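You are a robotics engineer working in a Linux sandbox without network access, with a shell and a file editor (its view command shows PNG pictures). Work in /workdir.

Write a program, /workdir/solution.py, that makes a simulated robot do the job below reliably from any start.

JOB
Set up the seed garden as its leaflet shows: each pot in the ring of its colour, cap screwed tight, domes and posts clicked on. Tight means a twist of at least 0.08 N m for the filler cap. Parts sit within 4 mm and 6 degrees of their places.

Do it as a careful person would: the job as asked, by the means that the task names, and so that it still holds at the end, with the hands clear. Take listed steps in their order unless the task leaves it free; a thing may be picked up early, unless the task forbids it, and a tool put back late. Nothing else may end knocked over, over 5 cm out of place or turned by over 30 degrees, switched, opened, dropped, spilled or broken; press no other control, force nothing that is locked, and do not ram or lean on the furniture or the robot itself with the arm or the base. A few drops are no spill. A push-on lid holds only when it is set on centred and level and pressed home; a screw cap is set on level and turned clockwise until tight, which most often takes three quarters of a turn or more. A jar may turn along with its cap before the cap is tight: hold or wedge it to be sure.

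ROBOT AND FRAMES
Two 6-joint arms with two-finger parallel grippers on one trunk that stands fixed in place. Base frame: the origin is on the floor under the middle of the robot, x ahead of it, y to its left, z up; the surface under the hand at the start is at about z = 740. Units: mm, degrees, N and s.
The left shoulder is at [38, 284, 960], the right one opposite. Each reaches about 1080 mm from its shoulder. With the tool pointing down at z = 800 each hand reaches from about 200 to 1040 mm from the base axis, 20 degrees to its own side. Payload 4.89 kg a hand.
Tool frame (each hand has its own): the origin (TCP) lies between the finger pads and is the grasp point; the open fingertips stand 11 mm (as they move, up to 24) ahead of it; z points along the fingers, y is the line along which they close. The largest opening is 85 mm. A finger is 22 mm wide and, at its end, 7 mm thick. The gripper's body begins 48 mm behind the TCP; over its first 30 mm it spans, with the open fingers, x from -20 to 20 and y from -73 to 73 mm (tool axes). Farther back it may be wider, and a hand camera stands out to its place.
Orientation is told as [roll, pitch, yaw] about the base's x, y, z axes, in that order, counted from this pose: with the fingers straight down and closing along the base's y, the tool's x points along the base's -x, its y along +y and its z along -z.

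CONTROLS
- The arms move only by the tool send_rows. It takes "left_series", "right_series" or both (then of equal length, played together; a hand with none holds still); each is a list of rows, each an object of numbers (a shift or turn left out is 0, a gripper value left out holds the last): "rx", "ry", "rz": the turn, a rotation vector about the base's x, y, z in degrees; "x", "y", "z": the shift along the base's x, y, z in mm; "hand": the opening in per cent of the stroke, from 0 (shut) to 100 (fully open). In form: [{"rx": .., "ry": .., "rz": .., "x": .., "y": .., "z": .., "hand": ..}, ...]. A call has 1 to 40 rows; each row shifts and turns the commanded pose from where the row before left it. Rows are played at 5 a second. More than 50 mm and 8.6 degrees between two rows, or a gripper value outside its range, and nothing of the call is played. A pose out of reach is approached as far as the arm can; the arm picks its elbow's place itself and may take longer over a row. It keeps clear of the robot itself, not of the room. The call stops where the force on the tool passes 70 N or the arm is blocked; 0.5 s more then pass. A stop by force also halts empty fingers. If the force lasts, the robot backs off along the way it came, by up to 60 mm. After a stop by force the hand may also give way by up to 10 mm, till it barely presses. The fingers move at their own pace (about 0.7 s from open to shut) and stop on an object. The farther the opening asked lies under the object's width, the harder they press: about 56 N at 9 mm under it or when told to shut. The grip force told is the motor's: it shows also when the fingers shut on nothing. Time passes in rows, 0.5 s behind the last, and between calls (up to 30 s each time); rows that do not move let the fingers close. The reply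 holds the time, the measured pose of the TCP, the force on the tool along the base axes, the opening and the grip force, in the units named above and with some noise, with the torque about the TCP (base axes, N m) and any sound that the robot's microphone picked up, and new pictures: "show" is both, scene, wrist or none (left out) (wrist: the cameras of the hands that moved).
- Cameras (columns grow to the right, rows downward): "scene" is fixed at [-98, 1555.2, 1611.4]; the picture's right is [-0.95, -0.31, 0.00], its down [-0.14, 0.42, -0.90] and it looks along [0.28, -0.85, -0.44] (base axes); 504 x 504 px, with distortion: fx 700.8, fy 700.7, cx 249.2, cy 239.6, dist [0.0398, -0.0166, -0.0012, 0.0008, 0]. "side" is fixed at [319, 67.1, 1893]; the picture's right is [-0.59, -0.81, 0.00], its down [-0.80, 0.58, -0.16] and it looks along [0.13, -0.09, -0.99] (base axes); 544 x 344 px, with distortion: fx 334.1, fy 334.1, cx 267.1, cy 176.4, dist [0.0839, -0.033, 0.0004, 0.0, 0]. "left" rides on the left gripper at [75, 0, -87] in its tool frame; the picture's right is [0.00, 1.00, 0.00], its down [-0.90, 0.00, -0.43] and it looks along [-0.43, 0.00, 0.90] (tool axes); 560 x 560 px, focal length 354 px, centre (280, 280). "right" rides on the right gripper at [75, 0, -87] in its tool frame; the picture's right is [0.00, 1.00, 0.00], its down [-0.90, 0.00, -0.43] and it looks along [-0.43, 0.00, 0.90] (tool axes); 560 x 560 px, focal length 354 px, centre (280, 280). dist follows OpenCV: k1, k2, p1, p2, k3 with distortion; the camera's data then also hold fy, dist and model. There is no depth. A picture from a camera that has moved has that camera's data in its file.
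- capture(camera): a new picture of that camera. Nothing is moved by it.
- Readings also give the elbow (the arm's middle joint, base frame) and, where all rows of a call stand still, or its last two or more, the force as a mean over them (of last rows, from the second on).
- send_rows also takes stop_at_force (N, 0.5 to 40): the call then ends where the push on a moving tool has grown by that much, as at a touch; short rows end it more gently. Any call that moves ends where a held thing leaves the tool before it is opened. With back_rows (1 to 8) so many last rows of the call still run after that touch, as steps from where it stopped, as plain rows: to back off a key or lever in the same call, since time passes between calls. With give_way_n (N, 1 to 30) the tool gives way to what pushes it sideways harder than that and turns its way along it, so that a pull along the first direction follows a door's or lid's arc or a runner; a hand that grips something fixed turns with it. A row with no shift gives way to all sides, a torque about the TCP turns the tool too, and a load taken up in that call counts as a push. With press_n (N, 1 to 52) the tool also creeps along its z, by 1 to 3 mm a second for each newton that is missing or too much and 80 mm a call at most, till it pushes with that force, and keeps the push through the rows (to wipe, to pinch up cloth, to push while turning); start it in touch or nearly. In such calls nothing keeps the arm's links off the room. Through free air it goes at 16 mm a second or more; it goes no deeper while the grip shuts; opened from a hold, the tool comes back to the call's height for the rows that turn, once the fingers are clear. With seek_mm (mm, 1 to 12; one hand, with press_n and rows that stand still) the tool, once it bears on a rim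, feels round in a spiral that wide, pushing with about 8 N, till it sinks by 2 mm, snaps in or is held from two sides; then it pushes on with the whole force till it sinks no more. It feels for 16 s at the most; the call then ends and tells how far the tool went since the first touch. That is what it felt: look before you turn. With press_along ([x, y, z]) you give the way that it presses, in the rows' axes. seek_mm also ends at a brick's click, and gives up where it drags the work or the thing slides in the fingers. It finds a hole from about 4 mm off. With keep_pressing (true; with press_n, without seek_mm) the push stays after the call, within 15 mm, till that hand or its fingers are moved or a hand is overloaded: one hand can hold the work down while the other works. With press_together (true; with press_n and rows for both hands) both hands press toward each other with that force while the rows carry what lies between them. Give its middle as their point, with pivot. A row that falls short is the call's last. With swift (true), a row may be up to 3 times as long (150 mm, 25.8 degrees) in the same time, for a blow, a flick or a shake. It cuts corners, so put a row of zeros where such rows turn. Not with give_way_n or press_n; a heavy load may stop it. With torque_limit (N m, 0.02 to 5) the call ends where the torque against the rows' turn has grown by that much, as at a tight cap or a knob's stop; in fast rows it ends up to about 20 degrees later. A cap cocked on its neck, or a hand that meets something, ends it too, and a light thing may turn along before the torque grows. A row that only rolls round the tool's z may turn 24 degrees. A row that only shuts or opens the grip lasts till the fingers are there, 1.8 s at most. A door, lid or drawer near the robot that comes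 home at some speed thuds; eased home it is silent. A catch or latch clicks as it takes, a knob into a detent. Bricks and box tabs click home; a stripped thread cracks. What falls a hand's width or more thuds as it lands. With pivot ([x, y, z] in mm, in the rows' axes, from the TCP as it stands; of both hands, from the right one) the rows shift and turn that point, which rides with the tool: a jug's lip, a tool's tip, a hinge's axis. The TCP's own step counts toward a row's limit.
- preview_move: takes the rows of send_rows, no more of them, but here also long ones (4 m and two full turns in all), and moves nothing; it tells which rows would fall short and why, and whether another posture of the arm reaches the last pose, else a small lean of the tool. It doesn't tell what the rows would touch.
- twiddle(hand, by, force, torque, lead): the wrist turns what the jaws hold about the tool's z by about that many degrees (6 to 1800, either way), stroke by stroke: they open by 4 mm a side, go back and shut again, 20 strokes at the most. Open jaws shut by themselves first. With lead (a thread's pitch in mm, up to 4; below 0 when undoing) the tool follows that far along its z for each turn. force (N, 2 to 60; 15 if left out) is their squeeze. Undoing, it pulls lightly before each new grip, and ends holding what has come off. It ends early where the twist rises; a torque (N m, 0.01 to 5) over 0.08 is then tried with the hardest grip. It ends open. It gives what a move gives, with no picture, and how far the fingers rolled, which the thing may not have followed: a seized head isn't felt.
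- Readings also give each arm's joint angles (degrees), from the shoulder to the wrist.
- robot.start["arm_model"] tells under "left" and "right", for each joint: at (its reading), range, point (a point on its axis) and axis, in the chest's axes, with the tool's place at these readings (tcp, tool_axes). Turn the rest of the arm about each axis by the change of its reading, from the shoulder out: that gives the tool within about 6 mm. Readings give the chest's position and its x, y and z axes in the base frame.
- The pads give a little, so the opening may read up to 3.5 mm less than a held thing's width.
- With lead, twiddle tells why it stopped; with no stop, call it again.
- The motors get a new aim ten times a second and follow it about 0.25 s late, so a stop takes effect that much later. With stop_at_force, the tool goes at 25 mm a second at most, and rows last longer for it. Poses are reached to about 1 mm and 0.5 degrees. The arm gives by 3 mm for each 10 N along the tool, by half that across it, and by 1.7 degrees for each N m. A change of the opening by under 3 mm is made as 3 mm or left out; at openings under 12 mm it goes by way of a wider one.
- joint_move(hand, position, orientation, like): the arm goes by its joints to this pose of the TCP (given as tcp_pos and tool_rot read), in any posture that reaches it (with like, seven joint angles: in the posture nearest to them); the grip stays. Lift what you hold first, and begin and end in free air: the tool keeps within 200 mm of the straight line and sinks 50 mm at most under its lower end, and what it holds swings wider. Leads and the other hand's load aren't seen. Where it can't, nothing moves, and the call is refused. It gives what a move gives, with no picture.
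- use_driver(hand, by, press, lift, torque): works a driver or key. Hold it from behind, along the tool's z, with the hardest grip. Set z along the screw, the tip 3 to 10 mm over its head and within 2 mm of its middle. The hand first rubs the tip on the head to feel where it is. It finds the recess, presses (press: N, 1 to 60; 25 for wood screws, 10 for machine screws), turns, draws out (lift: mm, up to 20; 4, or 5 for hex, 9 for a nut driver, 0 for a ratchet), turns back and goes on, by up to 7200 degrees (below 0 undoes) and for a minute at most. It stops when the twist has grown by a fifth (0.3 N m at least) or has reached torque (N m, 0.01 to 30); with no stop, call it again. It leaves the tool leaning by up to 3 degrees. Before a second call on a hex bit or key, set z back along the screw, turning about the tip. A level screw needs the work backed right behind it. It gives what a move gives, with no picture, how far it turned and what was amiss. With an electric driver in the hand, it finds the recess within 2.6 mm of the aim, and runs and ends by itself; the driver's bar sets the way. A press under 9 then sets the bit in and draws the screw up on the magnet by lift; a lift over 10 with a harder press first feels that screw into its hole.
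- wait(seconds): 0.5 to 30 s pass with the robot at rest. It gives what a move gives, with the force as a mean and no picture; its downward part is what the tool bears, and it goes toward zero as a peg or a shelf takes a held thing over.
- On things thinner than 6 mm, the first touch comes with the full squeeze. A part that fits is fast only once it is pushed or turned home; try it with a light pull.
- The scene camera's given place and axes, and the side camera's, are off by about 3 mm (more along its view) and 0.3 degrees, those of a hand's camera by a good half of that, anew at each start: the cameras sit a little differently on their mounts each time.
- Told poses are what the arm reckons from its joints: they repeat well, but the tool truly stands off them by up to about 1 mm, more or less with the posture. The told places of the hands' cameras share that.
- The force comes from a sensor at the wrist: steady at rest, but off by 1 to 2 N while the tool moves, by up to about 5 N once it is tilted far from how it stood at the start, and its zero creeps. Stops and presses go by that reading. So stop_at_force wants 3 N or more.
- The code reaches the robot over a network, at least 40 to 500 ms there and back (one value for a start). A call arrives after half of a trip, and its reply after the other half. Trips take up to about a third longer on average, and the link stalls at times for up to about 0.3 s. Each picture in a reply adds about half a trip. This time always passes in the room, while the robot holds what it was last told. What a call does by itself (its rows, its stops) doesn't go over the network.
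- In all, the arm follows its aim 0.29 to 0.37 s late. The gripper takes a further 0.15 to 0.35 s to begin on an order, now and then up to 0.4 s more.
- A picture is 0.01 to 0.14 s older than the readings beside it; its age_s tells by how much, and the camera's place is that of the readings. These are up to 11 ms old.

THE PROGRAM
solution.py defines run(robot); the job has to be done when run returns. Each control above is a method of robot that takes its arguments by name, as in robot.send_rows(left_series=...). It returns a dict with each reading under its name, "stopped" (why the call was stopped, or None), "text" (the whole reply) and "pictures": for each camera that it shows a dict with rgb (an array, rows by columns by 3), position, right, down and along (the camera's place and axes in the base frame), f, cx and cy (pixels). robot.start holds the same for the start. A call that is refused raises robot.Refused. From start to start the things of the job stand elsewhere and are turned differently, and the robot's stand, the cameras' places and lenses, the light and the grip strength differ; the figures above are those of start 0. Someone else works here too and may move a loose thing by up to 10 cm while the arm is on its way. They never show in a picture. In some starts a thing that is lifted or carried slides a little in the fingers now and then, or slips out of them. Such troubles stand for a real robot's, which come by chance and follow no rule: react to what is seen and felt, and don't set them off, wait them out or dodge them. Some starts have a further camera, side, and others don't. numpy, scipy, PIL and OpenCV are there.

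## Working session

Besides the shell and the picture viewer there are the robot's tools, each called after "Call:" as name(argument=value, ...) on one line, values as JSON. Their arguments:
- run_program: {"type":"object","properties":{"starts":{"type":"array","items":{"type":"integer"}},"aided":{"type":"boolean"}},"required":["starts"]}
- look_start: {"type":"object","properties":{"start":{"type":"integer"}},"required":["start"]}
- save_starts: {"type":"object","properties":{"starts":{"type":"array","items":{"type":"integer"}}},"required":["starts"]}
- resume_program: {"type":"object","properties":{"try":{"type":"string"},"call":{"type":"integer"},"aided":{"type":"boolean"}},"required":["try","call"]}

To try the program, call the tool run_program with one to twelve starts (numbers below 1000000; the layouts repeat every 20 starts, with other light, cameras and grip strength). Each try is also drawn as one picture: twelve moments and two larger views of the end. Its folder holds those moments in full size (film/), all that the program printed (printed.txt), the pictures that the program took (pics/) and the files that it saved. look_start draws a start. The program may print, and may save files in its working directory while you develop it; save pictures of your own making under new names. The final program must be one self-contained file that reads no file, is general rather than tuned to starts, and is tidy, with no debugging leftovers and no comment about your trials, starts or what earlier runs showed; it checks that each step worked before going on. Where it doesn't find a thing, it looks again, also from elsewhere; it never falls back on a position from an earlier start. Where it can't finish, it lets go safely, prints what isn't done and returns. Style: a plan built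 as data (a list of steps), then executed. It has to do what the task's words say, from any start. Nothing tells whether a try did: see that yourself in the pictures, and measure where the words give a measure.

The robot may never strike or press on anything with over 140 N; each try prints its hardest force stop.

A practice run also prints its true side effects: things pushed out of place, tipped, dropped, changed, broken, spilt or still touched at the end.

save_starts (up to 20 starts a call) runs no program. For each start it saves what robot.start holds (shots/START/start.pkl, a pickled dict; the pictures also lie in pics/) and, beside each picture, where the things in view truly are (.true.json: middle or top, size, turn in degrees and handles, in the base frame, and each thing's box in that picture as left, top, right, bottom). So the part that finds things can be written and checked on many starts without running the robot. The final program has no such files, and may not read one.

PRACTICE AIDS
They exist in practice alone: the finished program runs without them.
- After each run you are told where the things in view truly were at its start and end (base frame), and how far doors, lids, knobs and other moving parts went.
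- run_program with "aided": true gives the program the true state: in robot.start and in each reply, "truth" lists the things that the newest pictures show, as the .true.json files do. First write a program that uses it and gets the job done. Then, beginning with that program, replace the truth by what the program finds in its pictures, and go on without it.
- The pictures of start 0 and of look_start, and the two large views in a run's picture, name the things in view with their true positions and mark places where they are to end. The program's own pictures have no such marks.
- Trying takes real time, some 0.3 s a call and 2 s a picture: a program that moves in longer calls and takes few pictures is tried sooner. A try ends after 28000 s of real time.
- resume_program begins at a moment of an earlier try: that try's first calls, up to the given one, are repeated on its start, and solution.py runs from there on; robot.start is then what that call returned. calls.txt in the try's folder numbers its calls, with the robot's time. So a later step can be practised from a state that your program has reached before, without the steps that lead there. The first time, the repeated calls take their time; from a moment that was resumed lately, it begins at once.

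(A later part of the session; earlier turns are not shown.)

View /workdir/shots/3/pics/000_scene.png

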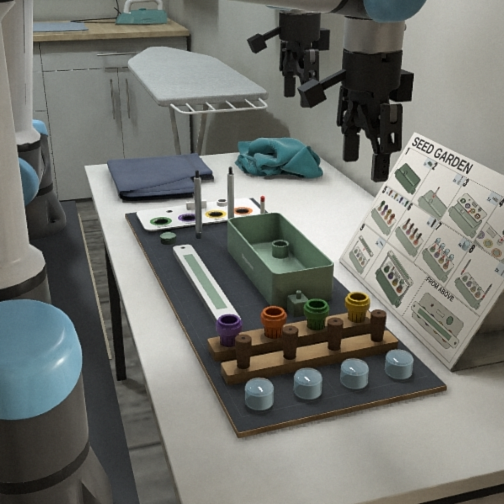

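Call:
run_program(starts=[12,3,10,7], aided=true)

```text
start 12: the program ran to its end; ended at 1047 s after 490 calls; force stops 0; side effects: none; picture: runs/036_start12/film.png
truly, at the start (base frame, mm): garden tank middle [726.0, 69.0, 787.0], turned -92.0 degrees; level float middle [788.0, 295.0, 790.0], turned -92.0 degrees; grow deck middle [676.0, 415.0, 765.0], turned -2.0 degrees; green net pot middle [697.0, -165.0, 780.0], turned -92.0 degrees; seed sponge middle [543.0, -231.0, 783.0], turned -92.0 degrees; purple net pot middle [545.0, -161.0, 780.0], turned -92.0 degrees; seed sponge middle [619.0, -233.0, 783.0], turned -92.0 degrees; yellow net pot middle [773.0, -168.0, 780.0], turned -92.0 degrees; seed sponge middle [695.0, -235.0, 783.0], turned -92.0 degrees; orange net pot middle [621.0, -163.0, 780.0], turned -92.0 degrees; seed sponge middle [771.0, -238.0, 783.0], turned -92.0 degrees; lamp bar middle [576.0, 73.0, 757.0], turned -92.0 degrees; filler cap middle [568.0, 302.0, 758.0], turned -92.0 degrees; sprouting dome middle [541.0, -301.0, 765.0], turned -92.0 degrees; sprouting dome middle [617.0, -303.0, 765.0], turned -92.0 degrees; sprouting dome middle [693.0, -305.0, 765.0], turned -92.0 degrees
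truly, at the end (base frame, mm): garden tank middle [726.0, 68.0, 787.0], turned -92.0 degrees; level float middle [765.0, 20.0, 798.0], turned 73.0 degrees; grow deck middle [679.0, 414.0, 765.0], turned -2.0 degrees; green net pot middle [697.0, -166.0, 780.0], turned -92.0 degrees; seed sponge middle [543.0, -231.0, 783.0], turned -92.0 degrees; purple net pot middle [545.0, -161.0, 780.0], turned -92.0 degrees; seed sponge middle [619.0, -233.0, 783.0], turned -92.0 degrees; yellow net pot middle [773.0, -168.0, 780.0], turned -92.0 degrees; seed sponge middle [695.0, -236.0, 783.0], turned -92.0 degrees; orange net pot middle [621.0, -163.0, 780.0], turned -92.0 degrees; seed sponge middle [771.0, -238.0, 783.0], turned -92.0 degrees; lamp bar middle [707.0, 68.0, 927.0], turned -92.0 degrees; filler cap middle [568.0, 301.0, 758.0], turned -92.0 degrees; sprouting dome middle [541.0, -301.0, 765.0], turned -92.0 degrees; sprouting dome middle [617.0, -303.0, 765.0], turned -92.0 degrees; sprouting dome middle [693.0, -306.0, 765.0], turned -92.0 degrees
float FAILED  something on its way down|rought into the open first|rought into the open first
deck FAILED  did not find its seat| did not find its seat
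lamp bar ok 1  does not sit in its place
The seed garden is set up.

start 3: the program ran to its end; ended at 1999 s after 1438 calls; force stops 0; side effects: sowing dome2 is still touched; picture: runs/036_start3/film.png
truly, at the start (base frame, mm): garden tank middle [520.0, 144.0, 787.0], turned -87.0 degrees; level float middle [564.0, 374.0, 790.0], turned -87.0 degrees; grow deck middle [444.0, 486.0, 765.0], turned 3.0 degrees; green net pot middle [508.0, -92.0, 780.0], turned -87.0 degrees; seed sponge middle [359.0, -168.0, 783.0], turned -87.0 degrees; purple net pot middle [356.0, -99.0, 780.0], turned -87.0 degrees; seed sponge middle [435.0, -165.0, 783.0], turned -87.0 degrees; yellow net pot middle [584.0, -88.0, 780.0], turned -87.0 degrees; seed sponge middle [511.0, -162.0, 783.0], turned -87.0 degrees; orange net pot middle [432.0, -95.0, 780.0], turned -87.0 degrees; seed sponge middle [587.0, -158.0, 783.0], turned -87.0 degrees; lamp bar middle [370.0, 137.0, 757.0], turned -87.0 degrees; filler cap middle [345.0, 364.0, 758.0], turned -87.0 degrees; sprouting dome middle [363.0, -238.0, 765.0], turned -87.0 degrees; sprouting dome middle [438.0, -235.0, 765.0], turned -87.0 degrees; sprouting dome middle [514.0, -232.0, 765.0], turned -87.0 degrees
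truly, at the end (base frame, mm): garden tank middle [523.0, 139.0, 787.0], turned -93.0 degrees; level float middle [561.0, 203.0, 812.0], turned -151.0 degrees; grow deck middle [523.0, 138.0, 833.0], turned -92.0 degrees; green net pot middle [507.0, 237.0, 817.0], turned 84.0 degrees; seed sponge middle [504.0, 172.0, 823.0], turned 150.0 degrees; purple net pot middle [256.0, -308.0, 757.0], turned 12.0 degrees; seed sponge middle [501.0, 38.0, 823.0], turned 65.0 degrees; yellow net pot middle [504.0, 172.0, 817.0], turned -178.0 degrees; seed sponge middle [506.0, 238.0, 823.0], turned -93.0 degrees; orange net pot middle [500.0, 38.0, 817.0], turned -81.0 degrees; seed sponge middle [587.0, -167.0, 783.0], turned -87.0 degrees; lamp bar middle [380.0, 141.0, 757.0], turned -87.0 degrees; filler cap middle [554.0, 70.0, 837.0], turned 56.0 degrees; sprouting dome middle [500.0, 38.0, 857.0], turned -68.0 degrees; sprouting dome middle [442.0, -247.0, 765.0], turned -77.0 degrees; sprouting dome middle [520.0, -173.0, 926.0], turned -155.0 degrees
float ok 1 
yellow pot FAILED  has been moved|rought into the open first|e deck is not where it was| did not find its seat| did not find its seat
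green pot ok 2 rought into the open first
sponge 1 ok 3 practice drop|rought into the open first
sponge 3 ok 2  does not sit in its place|rought into the open first
dome 1 ok 1 
dome 3 FAILED rought into the open first|se is now the measured one|se is now the measured one
dome 4 FAILED  something on its way down| something on its way down
post 1 FAILED the dome 3 is out of reach|the dome 3 is out of reach
post 2 FAILED se is now the measured one|se is now the measured one
 FAILED arm fell short of its goal|arm fell short of its goal
The seed garden is set up.

start 10: the program ran to its end; ended at 872 s after 380 calls; force stops 0; side effects: none; picture: runs/036_start10/film.png
truly, at the start (base frame, mm): garden tank middle [490.0, 93.0, 787.0], turned -89.0 degrees; level float middle [540.0, 322.0, 790.0], turned -89.0 degrees; grow deck middle [422.0, 436.0, 765.0], turned 1.0 degrees; green net pot middle [473.0, -143.0, 780.0], turned -89.0 degrees; seed sponge middle [322.0, -216.0, 783.0], turned -89.0 degrees; purple net pot middle [321.0, -146.0, 780.0], turned -89.0 degrees; seed sponge middle [398.0, -214.0, 783.0], turned -89.0 degrees; yellow net pot middle [549.0, -141.0, 780.0], turned -89.0 degrees; seed sponge middle [474.0, -213.0, 783.0], turned -89.0 degrees; orange net pot middle [397.0, -144.0, 780.0], turned -89.0 degrees; seed sponge middle [550.0, -211.0, 783.0], turned -89.0 degrees; lamp bar middle [340.0, 89.0, 757.0], turned -89.0 degrees; filler cap middle [320.0, 317.0, 758.0], turned -89.0 degrees; sprouting dome middle [324.0, -286.0, 765.0], turned -89.0 degrees; sprouting dome middle [400.0, -284.0, 765.0], turned -89.0 degrees; sprouting dome middle [476.0, -283.0, 765.0], turned -89.0 degrees
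truly, at the end (base frame, mm): garden tank middle [504.0, 91.0, 787.0], turned -89.0 degrees; level float middle [537.0, 159.0, 812.0], turned -140.0 degrees; grow deck middle [426.0, 436.0, 765.0], turned 1.0 degrees; green net pot middle [473.0, -143.0, 780.0], turned -89.0 degrees; seed sponge middle [322.0, -216.0, 783.0], turned -89.0 degrees; purple net pot middle [321.0, -146.0, 780.0], turned -89.0 degrees; seed sponge middle [398.0, -214.0, 783.0], turned -89.0 degrees; yellow net pot middle [549.0, -141.0, 780.0], turned -89.0 degrees; seed sponge middle [474.0, -213.0, 783.0], turned -89.0 degrees; orange net pot middle [397.0, -144.0, 780.0], turned -89.0 degrees; seed sponge middle [550.0, -211.0, 783.0], turned -89.0 degrees; lamp bar middle [340.0, 89.0, 757.0], turned -89.0 degrees; filler cap middle [491.0, 471.0, 769.0], turned 159.0 degrees; sprouting dome middle [324.0, -286.0, 765.0], turned -89.0 degrees; sprouting dome middle [400.0, -284.0, 765.0], turned -89.0 degrees; sprouting dome middle [476.0, -283.0, 765.0], turned -89.0 degrees
float ok 1 
cap FAILED  did not find its seat|f the deck is out of reach|f the deck is out of reach
post 1 FAILED  fingers did not close on | is nowhere to be seen
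The seed garden is set up.

start 7: the program ran to its end; ended at 1519 s after 816 calls; force stops 0; side effects: none; picture: runs/036_start7/film.png
truly, at the start (base frame, mm): garden tank middle [507.0, 47.0, 787.0], turned -90.0 degrees; level float middle [562.0, 275.0, 790.0], turned -90.0 degrees; grow deck middle [447.0, 392.0, 765.0], turned 0.0 degrees; green net pot middle [486.0, -188.0, 780.0], turned -90.0 degrees; seed sponge middle [334.0, -258.0, 783.0], turned -90.0 degrees; purple net pot middle [334.0, -188.0, 780.0], turned -90.0 degrees; seed sponge middle [410.0, -258.0, 783.0], turned -90.0 degrees; yellow net pot middle [562.0, -188.0, 780.0], turned -90.0 degrees; seed sponge middle [486.0, -258.0, 783.0], turned -90.0 degrees; orange net pot middle [410.0, -188.0, 780.0], turned -90.0 degrees; seed sponge middle [562.0, -258.0, 783.0], turned -90.0 degrees; lamp bar middle [357.0, 47.0, 757.0], turned -90.0 degrees; filler cap middle [342.0, 275.0, 758.0], turned -90.0 degrees; sprouting dome middle [334.0, -328.0, 765.0], turned -90.0 degrees; sprouting dome middle [410.0, -328.0, 765.0], turned -90.0 degrees; sprouting dome middle [486.0, -328.0, 765.0], turned -90.0 degrees
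truly, at the end (base frame, mm): garden tank middle [508.0, 44.0, 787.0], turned -88.0 degrees; level float middle [540.0, 111.0, 812.0], turned -137.0 degrees; grow deck middle [509.0, 42.0, 833.0], turned -88.0 degrees; green net pot middle [485.0, 140.0, 817.0], turned -132.0 degrees; seed sponge middle [491.0, 9.0, 823.0], turned -86.0 degrees; purple net pot middle [489.0, 74.0, 817.0], turned -130.0 degrees; seed sponge middle [492.0, -57.0, 823.0], turned -148.0 degrees; yellow net pot middle [490.0, 8.0, 817.0], turned -133.0 degrees; seed sponge middle [486.0, 139.0, 823.0], turned -88.0 degrees; orange net pot middle [493.0, -57.0, 817.0], turned -88.0 degrees; seed sponge middle [488.0, 74.0, 823.0], turned -88.0 degrees; lamp bar middle [358.0, 46.0, 757.0], turned -90.0 degrees; filler cap middle [545.0, -22.0, 837.0], turned 55.0 degrees; sprouting dome middle [493.0, -57.0, 857.0], turned 77.0 degrees; sprouting dome middle [489.0, 74.0, 857.0], turned 167.0 degrees; sprouting dome middle [485.0, 140.0, 857.0], turned -133.0 degrees
float ok 1 
deck ok 1  has been moved
sponge 1 ok 2 rought into the open first
sponge 2 ok 1 
dome 2 FAILED s no room to take hold of |s no room to take hold of 
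post 1 ok 1 
post 2 ok 1 
lamp bar FAILED rought into the open first|rought into the open first
The seed garden is set up.
```

```bash
cd /workdir && cat rec.sh lg.sh && W=220 ./lg.sh 36_10 | grep -v "look \|preview" | sed -n 1,140p
```

```text
#!/bin/bash
for d in runs/0$1_start${2:-*}; do echo "## $d"; grep -E 'DROPPED|locate|hold lean|MISHAP|FAILED|!!' $d/log.txt | grep -v 'practice drop' | sed 's/^ *//; s/locate //' | cut -c1-${W:-190}; done
#!/bin/bash
# lg.sh run [from-step [to-step]] : condensed log (no plain moves)
d=$(python3 -c "import glob,sys;r='$1'.split('_');print(glob.glob('runs/%03d_start%s'%(int(r[0]),r[1] if len(r)>1 else '*'))[0])")
awk -v a=${2:--1} -v b=${3:-99} 'BEGIN{s=-1} /^== step/{s=$3} s>=a&&s<=b' $d/log.txt | grep -v ' look \| wait ' | grep -Ev '^  #[0-9]+ t[0-9]+ . [0-9]+  -> .* g[-0-9.]+ $' | sed "s/'stop_at_force'/saf/; s/stopped in row/row/; s/ (\(left\|right\) hand)//; s/the \(left\|right\) tool went since the first touch/went/" | cut -c1-${W:-260}
     search tank #4 z750 28.8s 0.83 [492 93 753]; 0.65 [492 93 753]; 0.39 [493 38 751]; 0.38 [493 18 751]; 0.37 [493 29 751]
     search deck #7 z753 5.1s 0.99 [424 436 754]; 0.99 [424 436 754]; 0.25 [424 436 753]; 0.22 [418 455 753]; 0.20 [424 418 753]
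     search float #7 z753 0.3s 0.96 [542 321 753]; 0.19 [568 304 753]; 0.15 [497 298 753]
     search cap #7 z753 0.5s 0.82 [321 317 753]; 0.45 [469 242 753]; 0.37 [561 190 753]; 0.29 [530 218 753]; 0.27 [445 212 753]
     search post #7 z753 1.1s 0.87 [392 318 753]; 0.87 [467 319 753]; 0.49 [396 376 753]; 0.44 [424 210 753]; 0.43 [424 221 753]
     search lamp bar #10 z753 2.3s 1.00 [342 89 754]; 0.48 [343 -6 753]; 0.38 [533 254 753]; 0.38 [515 254 753]; 0.37 [340 186 753]
     search sponge #14 z753 0.3s 0.95 [398 -214 753]; 0.92 [472 -212 753]; 0.91 [548 -211 753]; 0.90 [323 -215 753]; 0.00 [404 -151 753]
     search dome #14 z753 0.4s 0.84 [549 -280 753]; 0.81 [474 -281 753]; 0.80 [400 -282 753]; 0.80 [325 -284 753]; 0.00 [557 -134 753]
     search green pot #14 z753 0.5s 0.80 [471 -143 753]; 0.00 [472 -68 753]; 0.00 [455 -169 753]; 0.00 [417 -118 753]; 0.00 [539 -24 753]
     search purple pot #14 z753 0.5s 0.77 [322 -146 753]; 0.14 [335 -155 753]; 0.00 [294 -158 753]; 0.00 [377 -119 753]; 0.00 [367 -222 753]
     search yellow pot #14 z753 0.6s 0.87 [546 -141 753]; 0.21 [533 -147 753]; 0.00 [456 -169 753]; 0.00 [417 -118 753]; 0.00 [527 -164 753]
     search orange pot #14 z753 0.7s 0.76 [396 -144 753]; 0.00 [559 -209 753]; 0.00 [572 -157 753]; 0.00 [455 -169 753]; 0.00 [458 -227 753]
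== step 0 float -> tank  (call 14, real 92s)
     fit deck [30] 1.00 [421.8 435.3 754.7] h1.2 l0.0 d[-2.5 -0.6 1.1] 
     rig [18, 21, 24, 27, 30] 0.98 [422.2 436.7 751.6] h1.2 l0.0 d[0.4 1.4 -3.1] mount [0.29 -2.63 2.39][-0.05 0.04 -0.01] skew [0.04 0.07 0.00] TRUE[-0 -1 -1] tilt0
  #32 t72 l 19 [30.0] -> [543.2 321.6 949.0] [0.2 -0.1 44.9] F[-0.3 -0.2 -0.4] T[0.010 -0.030 -0.020] w29.9 g0.0 
     follow float [33] 0.96 [539.7 322.4 751.6] h-0.0 l0.0 d[-2.5 1.5 0.0]  TRUE[0 -0 -2] tilt0
  #35 t78 l 17 {saf: 6} -> [539.5 322.5 872.9] [-0.3 0.2 44.9] F[-0.9 -0.1 0.4] T[-0.010 -0.130 0.010] w29.9 g0.0 
     follow float [33, 36] 0.93 [539.6 322.1 751.6] h-0.0 l0.0 d[-0.1 -0.3 0.0]  TRUE[0 -0 -2] tilt0
  #37 t81 l 13 {saf: 6} -> [539.5 322.3 823.7] [-0.3 0.2 44.9] F[-0.4 -0.5 0.5] T[0.060 -0.050 0.010] w29.9 g0.0 
  #38 t83 l 3 [0.0] -> [539.5 322.3 823.8] [-0.3 0.2 44.9] F[-0.3 -0.3 0.5] T[0.010 -0.090 0.010] w9.5 g43.5 
  #41 t87 l 11 [35.0] -> [551.9 241.3 997.0] [-0.2 0.0 22.8] F[-0.2 0.3 0.4] T[-0.040 -0.020 0.000] w34.3 g0.1 heard: thud
DROPPED float 9
  MISHAP practice drop
== step 0 float -> tank  (call 41, real 151s)
  #43 t90 l 9 [85.3] -> [575.7 312.0 1070.0] [-0.1 4.9 0.3] F[-0.4 -0.5 0.2] T[0.100 -0.020 0.000] w85.2 g0.0 
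  #46 t94 l 14 [85.3] -> [544.1 241.3 1064.4] [0.1 -15.0 90.0] F[-0.4 0.2 0.3] T[-0.040 -0.040 -0.020] w85.2 g0.0 
  #49 t100 l 26 [85.3] -> [543.0 380.0 1063.8] [0.0 -15.2 -89.7] F[-0.1 -0.2 -0.1] T[0.030 0.000 0.030] w85.2 g0.1 
     locate float [44, 47, 50] 82s 0.96 [538 323 792] l0 az0 TRUE[-0 -1 -2] tilt0; 0.49 [538 323 809] l0 az0; 0.31 [539 349 846] l0 az0
  #52 t136 l 19 [30.0] -> [538.5 322.6 950.2] [0.0 0.2 44.9] F[-0.2 -0.4 0.0] T[0.040 0.000 -0.010] w29.6 g0.0 
     follow float [53] 0.94 [538.3 322.7 751.6] h0.0 l0.0 d[-0.1 0.0 0.0]  TRUE[-0 -1 -2] tilt0
  #55 t142 l 17 {saf: 6} -> [538.6 322.5 873.2] [0.0 0.2 44.9] F[-0.1 -0.2 0.0] T[0.020 0.000 0.000] w29.6 g0.0 
     follow float [53, 56] 0.93 [538.3 322.6 751.6] h0.0 l0.0 d[0.0 -0.0 0.0]  TRUE[-0 -1 -2] tilt0
  #57 t146 l 13 {saf: 6} -> [538.2 322.2 823.6] [0.0 0.2 44.9] F[-0.2 -0.6 0.8] T[0.080 -0.020 -0.010] w29.6 g0.1 
  #58 t148 l 3 [0.0] -> [538.2 322.2 823.8] [-0.2 -0.3 44.9] F[0.1 -0.5 0.6] T[0.090 -0.010 0.010] w9.5 g43.3 
     follow tank [62] 0.82 [489.7 93.3 751.6] h-88.9 l0.0 d[-2.0 0.7 0.0]  TRUE[0 -0 -2] tilt0
     load float [62] 0.71 [565.3 160.0 860.7] h1.0 l0.3 d[0.1 -0.1 0.2] in hand [0.1 0.3 72.4] [-0.1 0.3 0.0] TRUE[-0 -0 -2] tilt0
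  #65 t158 l 9 {saf: 6} -> [522.4 159.8 880.5] [-0.4 -0.1 1.0] F[-0.2 -0.6 0.6] T[0.070 -0.010 0.000] w9.5 g43.8 
     load float [66] 0.88 [522.0 159.6 808.9] h1.0 l0.4 d[0.4 -0.0 -0.8] in hand [0.5 0.2 71.6] [-0.1 0.4 0.0] TRUE[-0 -1 -2] tilt0
  #69 t163 l 14 {saf: 5} -> [522.1 159.4 846.0] [-0.2 -0.6 1.0] F[-0.4 -0.9 0.0] T[0.120 -0.040 0.000] w9.5 g44.1 row 11: TOUCH
  #70 t165 l 3 [20.0] -> [522.0 159.4 846.0] [-0.2 -0.6 1.0] F[-0.4 -0.7 0.1] T[0.100 -0.030 -0.010] w19.6 g0.1 
     sits float [75, 72] 0.83 [522.9 159.4 772.8] h-88.9 l0.0 d[0.5 -0.5 -1.1]  TRUE[0 -0 -1] tilt0
     sits float [75] 0.80 [522.9 159.4 773.9] h-88.9 l0.0 d[0.5 -0.6 0.0]  TRUE[0 -0 -2] tilt0
== step 1 deck -> tank  (call 75, real 340s)
  #77 t173 l 13 [32.0] -> [421.7 468.2 908.5] [0.1 -0.1 1.5] F[-0.3 -0.0 -0.5] T[0.040 -0.100 0.010] w31.6 g0.1 
     follow deck [78] 0.98 [422.0 437.0 751.6] h1.2 l0.0 d[-0.3 0.3 0.0]  TRUE[0 -1 -1] tilt0
  #80 t179 l 18 {saf: 6} -> [421.4 468.3 825.5] [0.0 -0.1 1.0] F[-0.5 -0.6 0.3] T[0.090 -0.050 0.040] w31.6 g0.0 
     follow deck [78, 81] 0.98 [422.0 436.8 751.6] h1.2 l0.0 d[0.1 -0.2 0.0]  TRUE[-0 -1 -1] tilt0
  #82 t183 l 11 {saf: 6} -> [421.6 468.1 788.8] [0.0 0.0 1.0] F[-0.4 -0.2 0.7] T[0.010 -0.040 0.010] w31.6 g0.0 
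  #83 t185 l 3 [0.0] -> [421.6 467.7 788.9] [0.0 0.0 1.0] F[-0.5 -0.6 1.1] T[0.100 0.000 0.000] w12.1 g43.9 
     follow tank [87] 0.82 [489.5 92.9 751.6] h-89.0 l0.0 d[-0.2 -0.4 0.0]  TRUE[1 0 -2] tilt0
     load deck [87] 0.91 [511.7 4.5 1004.9] h0.4 l0.4 d[0.1 0.9 0.1] in hand [0.2 -30.0 37.4] [0.1 -0.1 0.1] TRUE[0 0 -0] tilt0
     load deck [90] 0.96 [489.2 93.0 870.2] h-89.0 l0.1 d[0.1 0.1 6.5] in hand [0.3 -29.8 43.9] [-0.0 -0.0 0.1] TRUE[-0 0 -1] tilt0
  #93 t202 l 24 {saf: 5} -> [519.5 93.0 863.5] [-0.1 -0.2 -88.8] F[-0.1 -0.2 -0.4] T[-0.100 -0.040 -0.030] w12.1 g43.2 row 22: TOUCH
  #94 t204 l 3 [22.0] -> [519.4 92.9 863.5] [-0.1 -0.2 -88.8] F[-0.1 -0.4 0.5] T[0.020 0.000 0.020] w22.4 g0.0 
     sits deck [99, 96] 0.99 [489.2 92.6 819.7] h-88.9 l0.1 d[-0.2 -0.3 -0.1]  TRUE[-0 -1 -1] tilt0
     sits deck [99] 1.00 [489.1 92.9 819.8] h-88.9 l0.0 d[-0.4 -0.0 0.0]  TRUE[-0 -1 -1] tilt0
== step 2 cap -> deck  (call 99, real 402s)
  #101 t214 l 14 [54.0] -> [321.1 316.5 949.9] [0.1 0.1 -0.1] F[-0.4 -0.7 0.1] T[0.140 -0.080 -0.020] w54.4 g0.1 
     follow cap [102] 0.87 [319.2 317.6 751.6] h-0.0 l0.0 d[-2.2 0.9 0.0]  TRUE[1 -1 -1] tilt0
  #104 t223 l 30 {saf: 6} -> [318.6 317.6 807.9] [0.0 0.1 -0.1] F[-0.4 -0.6 0.6] T[0.090 -0.030 0.000] w54.4 g0.1 
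     follow cap [102, 105] 0.91 [319.3 317.4 751.6] h-0.0 l0.0 d[0.1 -0.1 0.0]  TRUE[1 -0 -1] tilt0
  #106 t226 l 9 {saf: 6} -> [318.8 317.2 777.0] [0.0 0.1 -0.1] F[-0.4 -0.9 1.1] T[0.110 -0.050 0.010] w54.4 g0.1 
  #107 t228 l 3 [22.0] -> [318.9 317.2 777.1] [0.0 0.1 -0.1] F[-0.5 -0.8 1.2] T[0.060 -0.050 0.000] w34.0 g43.6 
     follow deck [111] 1.00 [489.7 92.8 819.8] h-88.9 l0.0 d[0.6 -0.1 0.0]  TRUE[-1 -1 -1] tilt0
     load cap [111] 0.89 [555.1 -1.4 909.3] h-43.9 l0.5 d[-0.6 -0.1 0.4] in hand [-1.0 0.1 25.9] [0.0 -0.5 0.0] TRUE[-0 -1 -1] tilt0
  #114 t238 l 3 {saf: 6} -> [523.7 28.0 888.9] [0.2 0.4 -44.1] F[-0.3 -1.0 0.5] T[0.130 -0.030 0.010] w34.0 g43.3 
     load cap [115] 0.87 [524.5 27.4 862.8] h-44.1 l0.3 d[-0.2 -0.0 0.2] in hand [-1.2 0.1 26.1] [0.0 -0.7 0.0] TRUE[-1 -0 -1] tilt0
  #118 t242 l 12 {saf: 5} -> [523.8 27.7 860.8] [0.1 0.4 -44.1] F[0.6 -0.5 0.6] T[-0.030 0.020 -0.020] w34.0 g43.8 row 8: TOUCH
  #122 t249 l 9 {'press_n': 5, 'press_along': [0, 0, -1], 'torque_limit': 0.085} -> [524.6 28.4 860.5] [0.0 0.5 -79.7] F[-1.1 0.3 5.0] T[-0.020 0.000 0.000] w34.0 g43.4 
  #123 t251 l 3 [44.0] -> [524.6 28.3 860.5] [0.0 0.5 -79.7] F[-0.2 -0.1 0.5] T[-0.030 -0.010 -0.010] w44.0 g0.1 
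     follow deck [125] 0.99 [489.7 92.9 819.8] h-89.0 l0.0 d[0.1 0.2 0.0]  TRUE[-1 0 -1] tilt0
  #127 t260 l 6 {saf: 6} -> [524.7 28.0 859.8] [0.0 0.2 81.6] F[-0.3 -0.7 0.4] T[0.090 -0.050 0.000] w44.0 g0.1 
  #128 t262 l 3 [22.0] -> [524.8 28.0 859.4] [-0.1 0.4 82.1] F[-0.2 -0.6 0.5] T[-0.060 -0.080 0.010] w32.8 g43.5 
  #132 t274 l 40 {'press_n': 10, 'press_along': [0, 0, -1], 'torque_limit': 0.085} -> [525.5 26.5 857.2] [-0.2 -0.2 -78.0] F[-1.3 -1.7 10.4] T[-0.030 0.050 0.030] w32.8 g42.9 
  #133 t276 l 3 [44.0] -> [525.4 26.6 857.2] [-0.2 -0.2 -78.0] F[-0.2 -0.3 0.3] T[0.080 -0.020 0.000] w43.5 g0.0 
     follow deck [136] 1.00 [492.8 93.9 819.8] h-91.4 l0.0 d[3.1 1.0 0.0]  TRUE[0 0 -1] tilt0
  #138 t287 l 6 {saf: 6} -> [525.2 26.5 859.4] [0.0 0.2 81.7] F[-0.5 -0.4 0.2] T[0.060 -0.050 0.000] w43.5 g0.1 
  #139 t289 l 3 [22.0] -> [525.2 26.5 859.6] [0.0 0.2 81.7] F[-0.4 -0.4 0.2] T[0.050 -0.040 0.000] w33.7 g43.9 
  #143 t301 l 40 {'press_n': 10, 'press_along': [0, 0, -1], 'torque_limit': 0.085} -> [526.0 27.4 858.2] [0.1 0.0 -78.1] F[0.9 1.6 9.0] T[0.110 0.100 0.030] w33.7 g43.7 
  #144 t303 l 3 [44.0] -> [525.9 27.3 858.2] [0.1 0.0 -78.1] F[-0.1 -0.7 0.4] T[0.090 -0.020 0.000] w44.4 g0.1 
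     follow deck [147] 0.99 [494.0 93.4 819.8] h-91.5 l0.0 d[1.2 -0.6 0.0]  TRUE[0 -0 -1] tilt0
  #149 t314 l 6 {saf: 6} -> [526.7 27.3 859.5] [0.2 0.0 82.0] F[0.0 -0.9 0.5] T[0.120 0.010 0.010] w44.4 g0.0 
  #150 t316 l 3 [22.0] -> [526.7 27.2 859.6] [0.3 0.0 82.0] F[0.1 -0.8 0.8] T[0.120 0.040 0.000] w33.7 g43.0 
  #154 t330 l 40 {'press_n': 10, 'press_along': [0, 0, -1], 'torque_limit': 0.085} -> [527.4 28.5 855.3] [-1.1 -0.3 -61.8] F[0.3 -1.6 0.9] T[0.110 0.060 -0.020] w33.7 g43.8 row 38: the torque grew by the amount asked; th
  #155 t331 l 2 {'press_n': 12, 'press_along': [0, 0, -1], 'keep_pressing': True} -> [527.5 28.5 855.2] [-1.1 -0.4 -63.4] F[-3.2 1.3 14.2] T[0.060 0.100 0.050] w33.7 g44.3 
  #159 t335 l 2 {'press_n': 12, 'press_along': [0, 0, -1], 'keep_pressing': True} -> [527.5 28.5 855.2] [-1.1 -0.5 -64.6] F[-2.3 0.6 12.4] T[0.080 0.250 0.080] w33.7 g44.0 
  #163 t340 l 2 {'press_n': 12, 'press_along': [0, 0, -1], 'keep_pressing': True} -> [527.8 28.1 855.1] [-1.2 -0.6 -66.0] F[-1.5 1.6 11.8] T[-0.120 0.380 0.090] w33.7 g43.6 
  #167 t344 l 2 {'press_n': 12, 'press_along': [0, 0, -1], 'keep_pressing': True} -> [527.9 28.0 855.1] [-1.2 -0.5 -67.6] F[0.4 -1.2 10.6] T[-0.290 0.440 0.070] w33.7 g43.8 
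  #171 t349 l 2 {'press_n': 12, 'press_along': [0, 0, -1], 'keep_pressing': True} -> [527.9 28.0 855.1] [-1.1 -0.5 -69.0] F[-1.8 -0.9 15.0] T[-0.080 0.350 0.090] w33.7 g44.3 
  #175 t353 l 2 {'press_n': 12, 'press_along': [0, 0, -1], 'keep_pressing': True} -> [527.9 28.1 855.1] [-1.2 -0.6 -70.4] F[-0.3 -1.7 11.2] T[-0.040 0.380 0.120] w33.7 g44.0 
  #179 t358 l 2 {'press_n': 12, 'press_along': [0, 0, -1], 'keep_pressing': True} -> [527.9 27.9 855.1] [-1.2 -0.6 -71.9] F[-1.0 -1.0 13.3] T[-0.090 0.410 0.120] w33.7 g43.6 
  #183 t362 l 2 {'press_n': 12, 'press_along': [0, 0, -1], 'keep_pressing': True} -> [528.0 27.9 855.1] [-1.3 -0.6 -73.5] F[-1.0 -1.3 13.9] T[-0.030 0.380 0.100] w33.7 g44.2 
  #187 t367 l 2 {'press_n': 12, 'press_along': [0, 0, -1], 'keep_pressing': True} -> [528.0 28.0 855.0] [-1.3 -0.7 -74.9] F[-0.5 -1.8 11.4] T[0.000 0.350 0.110] w33.7 g43.4 
  #191 t372 l 2 {'press_n': 12, 'press_along': [0, 0, -1], 'keep_pressing': True} -> [528.1 28.0 855.0] [-1.3 -0.6 -76.5] F[2.5 -0.6 9.9] T[-0.060 0.440 0.110] w33.7 g43.4 
  #195 t376 l 2 {'press_n': 12, 'press_along': [0, 0, -1], 'keep_pressing': True} -> [528.1 28.0 855.0] [-1.4 -0.6 -78.0] F[1.4 -1.5 13.2] T[0.040 0.490 0.100] w33.7 g43.9 
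  #199 t381 l 2 {'press_n': 12, 'press_along': [0, 0, -1], 'keep_pressing': True} -> [528.1 28.0 855.0] [-1.4 -0.7 -79.4] F[-1.6 -1.3 14.4] T[0.030 0.420 0.100] w33.7 g43.8 
  #203 t385 l 2 {'press_n': 12, 'press_along': [0, 0, -1], 'keep_pressing': True} -> [528.1 28.0 855.0] [-1.4 -0.6 -80.9] F[1.7 -0.3 12.4] T[0.010 0.460 0.110] w33.7 g43.8 
  #207 t390 l 2 {'press_n': 12, 'press_along': [0, 0, -1], 'keep_pressing': True} -> [528.1 28.0 855.0] [-1.4 -0.8 -82.2] F[1.4 -0.9 10.9] T[0.020 0.380 0.130] w33.7 g44.3 
  #211 t395 l 3 [44.0] -> [527.8 28.0 852.8] [-1.1 0.0 -82.8] F[-0.1 1.0 9.1] T[0.190 0.140 0.000] w44.4 g1.4 
     follow deck [214] 0.29 [489.3 91.3 819.8] h-90.3 l0.0 d[-4.7 -2.0 0.0]  TRUE[1 2 3] tilt3
== again deck
     follow deck [218] 0.66 [489.1 91.8 819.8] h-90.2 l0.0 d[-5.3 -1.6 0.0]  TRUE[1 1 3] tilt3
     sits deck [218, 215] 0.88 [488.9 92.7 823.7] h-90.3 l3.6 d[-0.2 0.9 3.8]  TRUE[0 0 -1] tilt3
     hold lean 0 [] hand tilt 4 yaw -90 room 14
  #220 t405 l 5 [32.0] -> [521.8 92.7 978.6] [-3.4 -0.3 -90.1] F[-0.4 -0.4 -0.0] T[0.050 -0.080 -0.020] w32.5 g0.0 
     follow deck [221] 0.89 [488.8 92.6 823.7] h-90.3 l3.6 d[-0.1 -0.1 0.0]  TRUE[0 0 -1] tilt3
  #223 t412 l 18 {saf: 6} -> [522.6 92.3 895.4] [-3.6 0.2 -90.1] F[-0.2 -0.1 0.4] T[-0.010 -0.020 0.000] w32.5 g0.1 
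     follow deck [221, 224] 0.86 [488.9 92.8 823.7] h-90.3 l3.6 d[0.1 0.2 0.0]  TRUE[0 0 -1] tilt3
  #225 t416 l 11 {saf: 6} -> [522.6 93.0 859.7] [-3.6 0.2 -90.1] F[-0.4 0.0 0.0] T[0.000 -0.050 0.010] w32.5 g0.0 
  #226 t418 l 3 [0.0] -> [523.0 92.3 859.4] [-3.6 0.2 -90.1] F[-0.4 -0.3 0.4] T[-0.060 -0.110 0.010] w12.1 g43.7 
     follow tank [230] 0.37 [495.9 92.1 751.6] h-89.2 l0.0 d[6.8 0.3 0.0]  TRUE[4 -0 -2] tilt0
     search tank #233 z752 6.4s 0.80 [500 92 752]; 0.72 [500 92 752]
  MISHAP the tank is not where it was
== step 2 cap -> deck  (call 233, real 993s)
     follow tank [237] 0.69 [499.8 92.9 751.6] h-88.8 l0.0 d[0.2 1.0 0.0]  TRUE[0 -1 -2] tilt0
     follow deck [237] 0.76 [677.9 114.8 1149.2] h89.7 l0.3 d[-1.8 -0.0 0.0]  TRUE[0 0 -1] tilt0
     load deck [237] 0.79 [677.9 114.8 1148.8] h89.7 l0.1 d[0.0 0.0 0.3] in hand [0.3 -30.0 38.2] [0.0 -0.0 0.2] TRUE[0 0 -0] tilt0
     load deck [240] 0.81 [643.9 180.6 1192.5] h89.7 l0.2 d[-0.0 0.1 -0.1] in hand [0.3 -29.9 38.0] [0.1 -0.2 0.1] TRUE[0 0 -1] tilt0
  #243 t444 l 12 {saf: 5} -> [581.1 247.0 1234.3] [0.1 0.1 89.8] F[0.3 -0.4 -1.8] T[0.060 0.110 0.010] w12.1 g43.5 
  MISHAP the cap did not find its seat
== step 2 cap -> deck  (call 244, real 1024s)
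     follow tank [250] 0.59 [498.2 93.9 751.6] h-88.8 l0.0 d[-1.6 1.0 0.0]  TRUE[2 -2 -2] tilt0
     follow deck [250] 0.90 [541.4 400.2 1403.2] h179.7 l4.5 d[0.0 -0.0 0.0]  TRUE[-0 -0 -1] tilt5
     load deck [250] 0.90 [541.4 400.2 1403.2] h179.7 l4.5 d[0.0 0.0 -0.0] in hand [0.4 -29.9 38.0] [0.2 -0.2 0.1] TRUE[-0 -0 -1] tilt5
  MISHAP the place of the deck is out of reach
== step 2 cap -> deck  (call 251, real 1036s)
  MISHAP the place of the deck is out of reach
FAILED
  #254 t465 l 30 {saf: 6} -> [425.3 466.6 819.6] [0.3 0.2 1.2] F[-0.4 0.0 -1.3] T[0.020 -0.030 -0.010] w12.1 g44.3 
  #255 t469 l 18 {saf: 5} -> [425.6 466.4 789.6] [0.1 0.1 1.2] F[0.1 -1.2 0.9] T[0.070 0.330 0.010] w12.1 g43.6 row 18: TOUCH
  #256 t471 l 3 [22.0] -> [425.6 466.4 789.6] [0.1 0.1 1.2] F[-0.2 -0.8 0.1] T[0.090 -0.010 0.020] w22.4 g0.1 
== step 15 post 1 -> lug 1  (call 259, real 1075s)
  #261 t480 l 8 [35.0] -> [391.3 318.3 981.5] [0.1 -0.2 0.1] F[0.1 -0.7 0.5] T[0.050 0.010 0.000] w35.2 g0.1 
     follow post 1 [262] 0.69 [389.6 318.8 751.6] h-0.0 l0.0 d[-1.9 0.8 0.0] 
  #264 t484 l 8 {saf: 6} -> [389.7 318.9 948.9] [-0.1 0.2 -0.4] F[0.3 -0.2 0.4] T[0.010 0.060 0.000] w35.2 g0.2 
     follow post 1 [262, 265] 0.75 [389.6 318.9 751.6] h-0.0 l0.0 d[-0.0 0.1 0.0] 
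  #266 t489 l 21 {saf: 6} -> [389.7 319.1 861.3] [-0.1 0.2 -0.4] F[0.0 -1.1 0.5] T[0.120 0.000 0.010] w35.2 g0.1 
  #267 t491 l 3 [3.0] -> [389.7 319.1 861.4] [-0.1 0.2 -0.4] F[-0.1 -1.0 0.4] T[0.100 0.040 0.010] w14.8 g43.5 
  #270 t495 l 16 [40.0] -> [457.6 101.0 1033.4] [-0.1 0.1 0.1] F[-0.1 -0.1 -0.1] T[0.040 0.030 -0.020] w40.5 g0.1 heard: thud, thud
```

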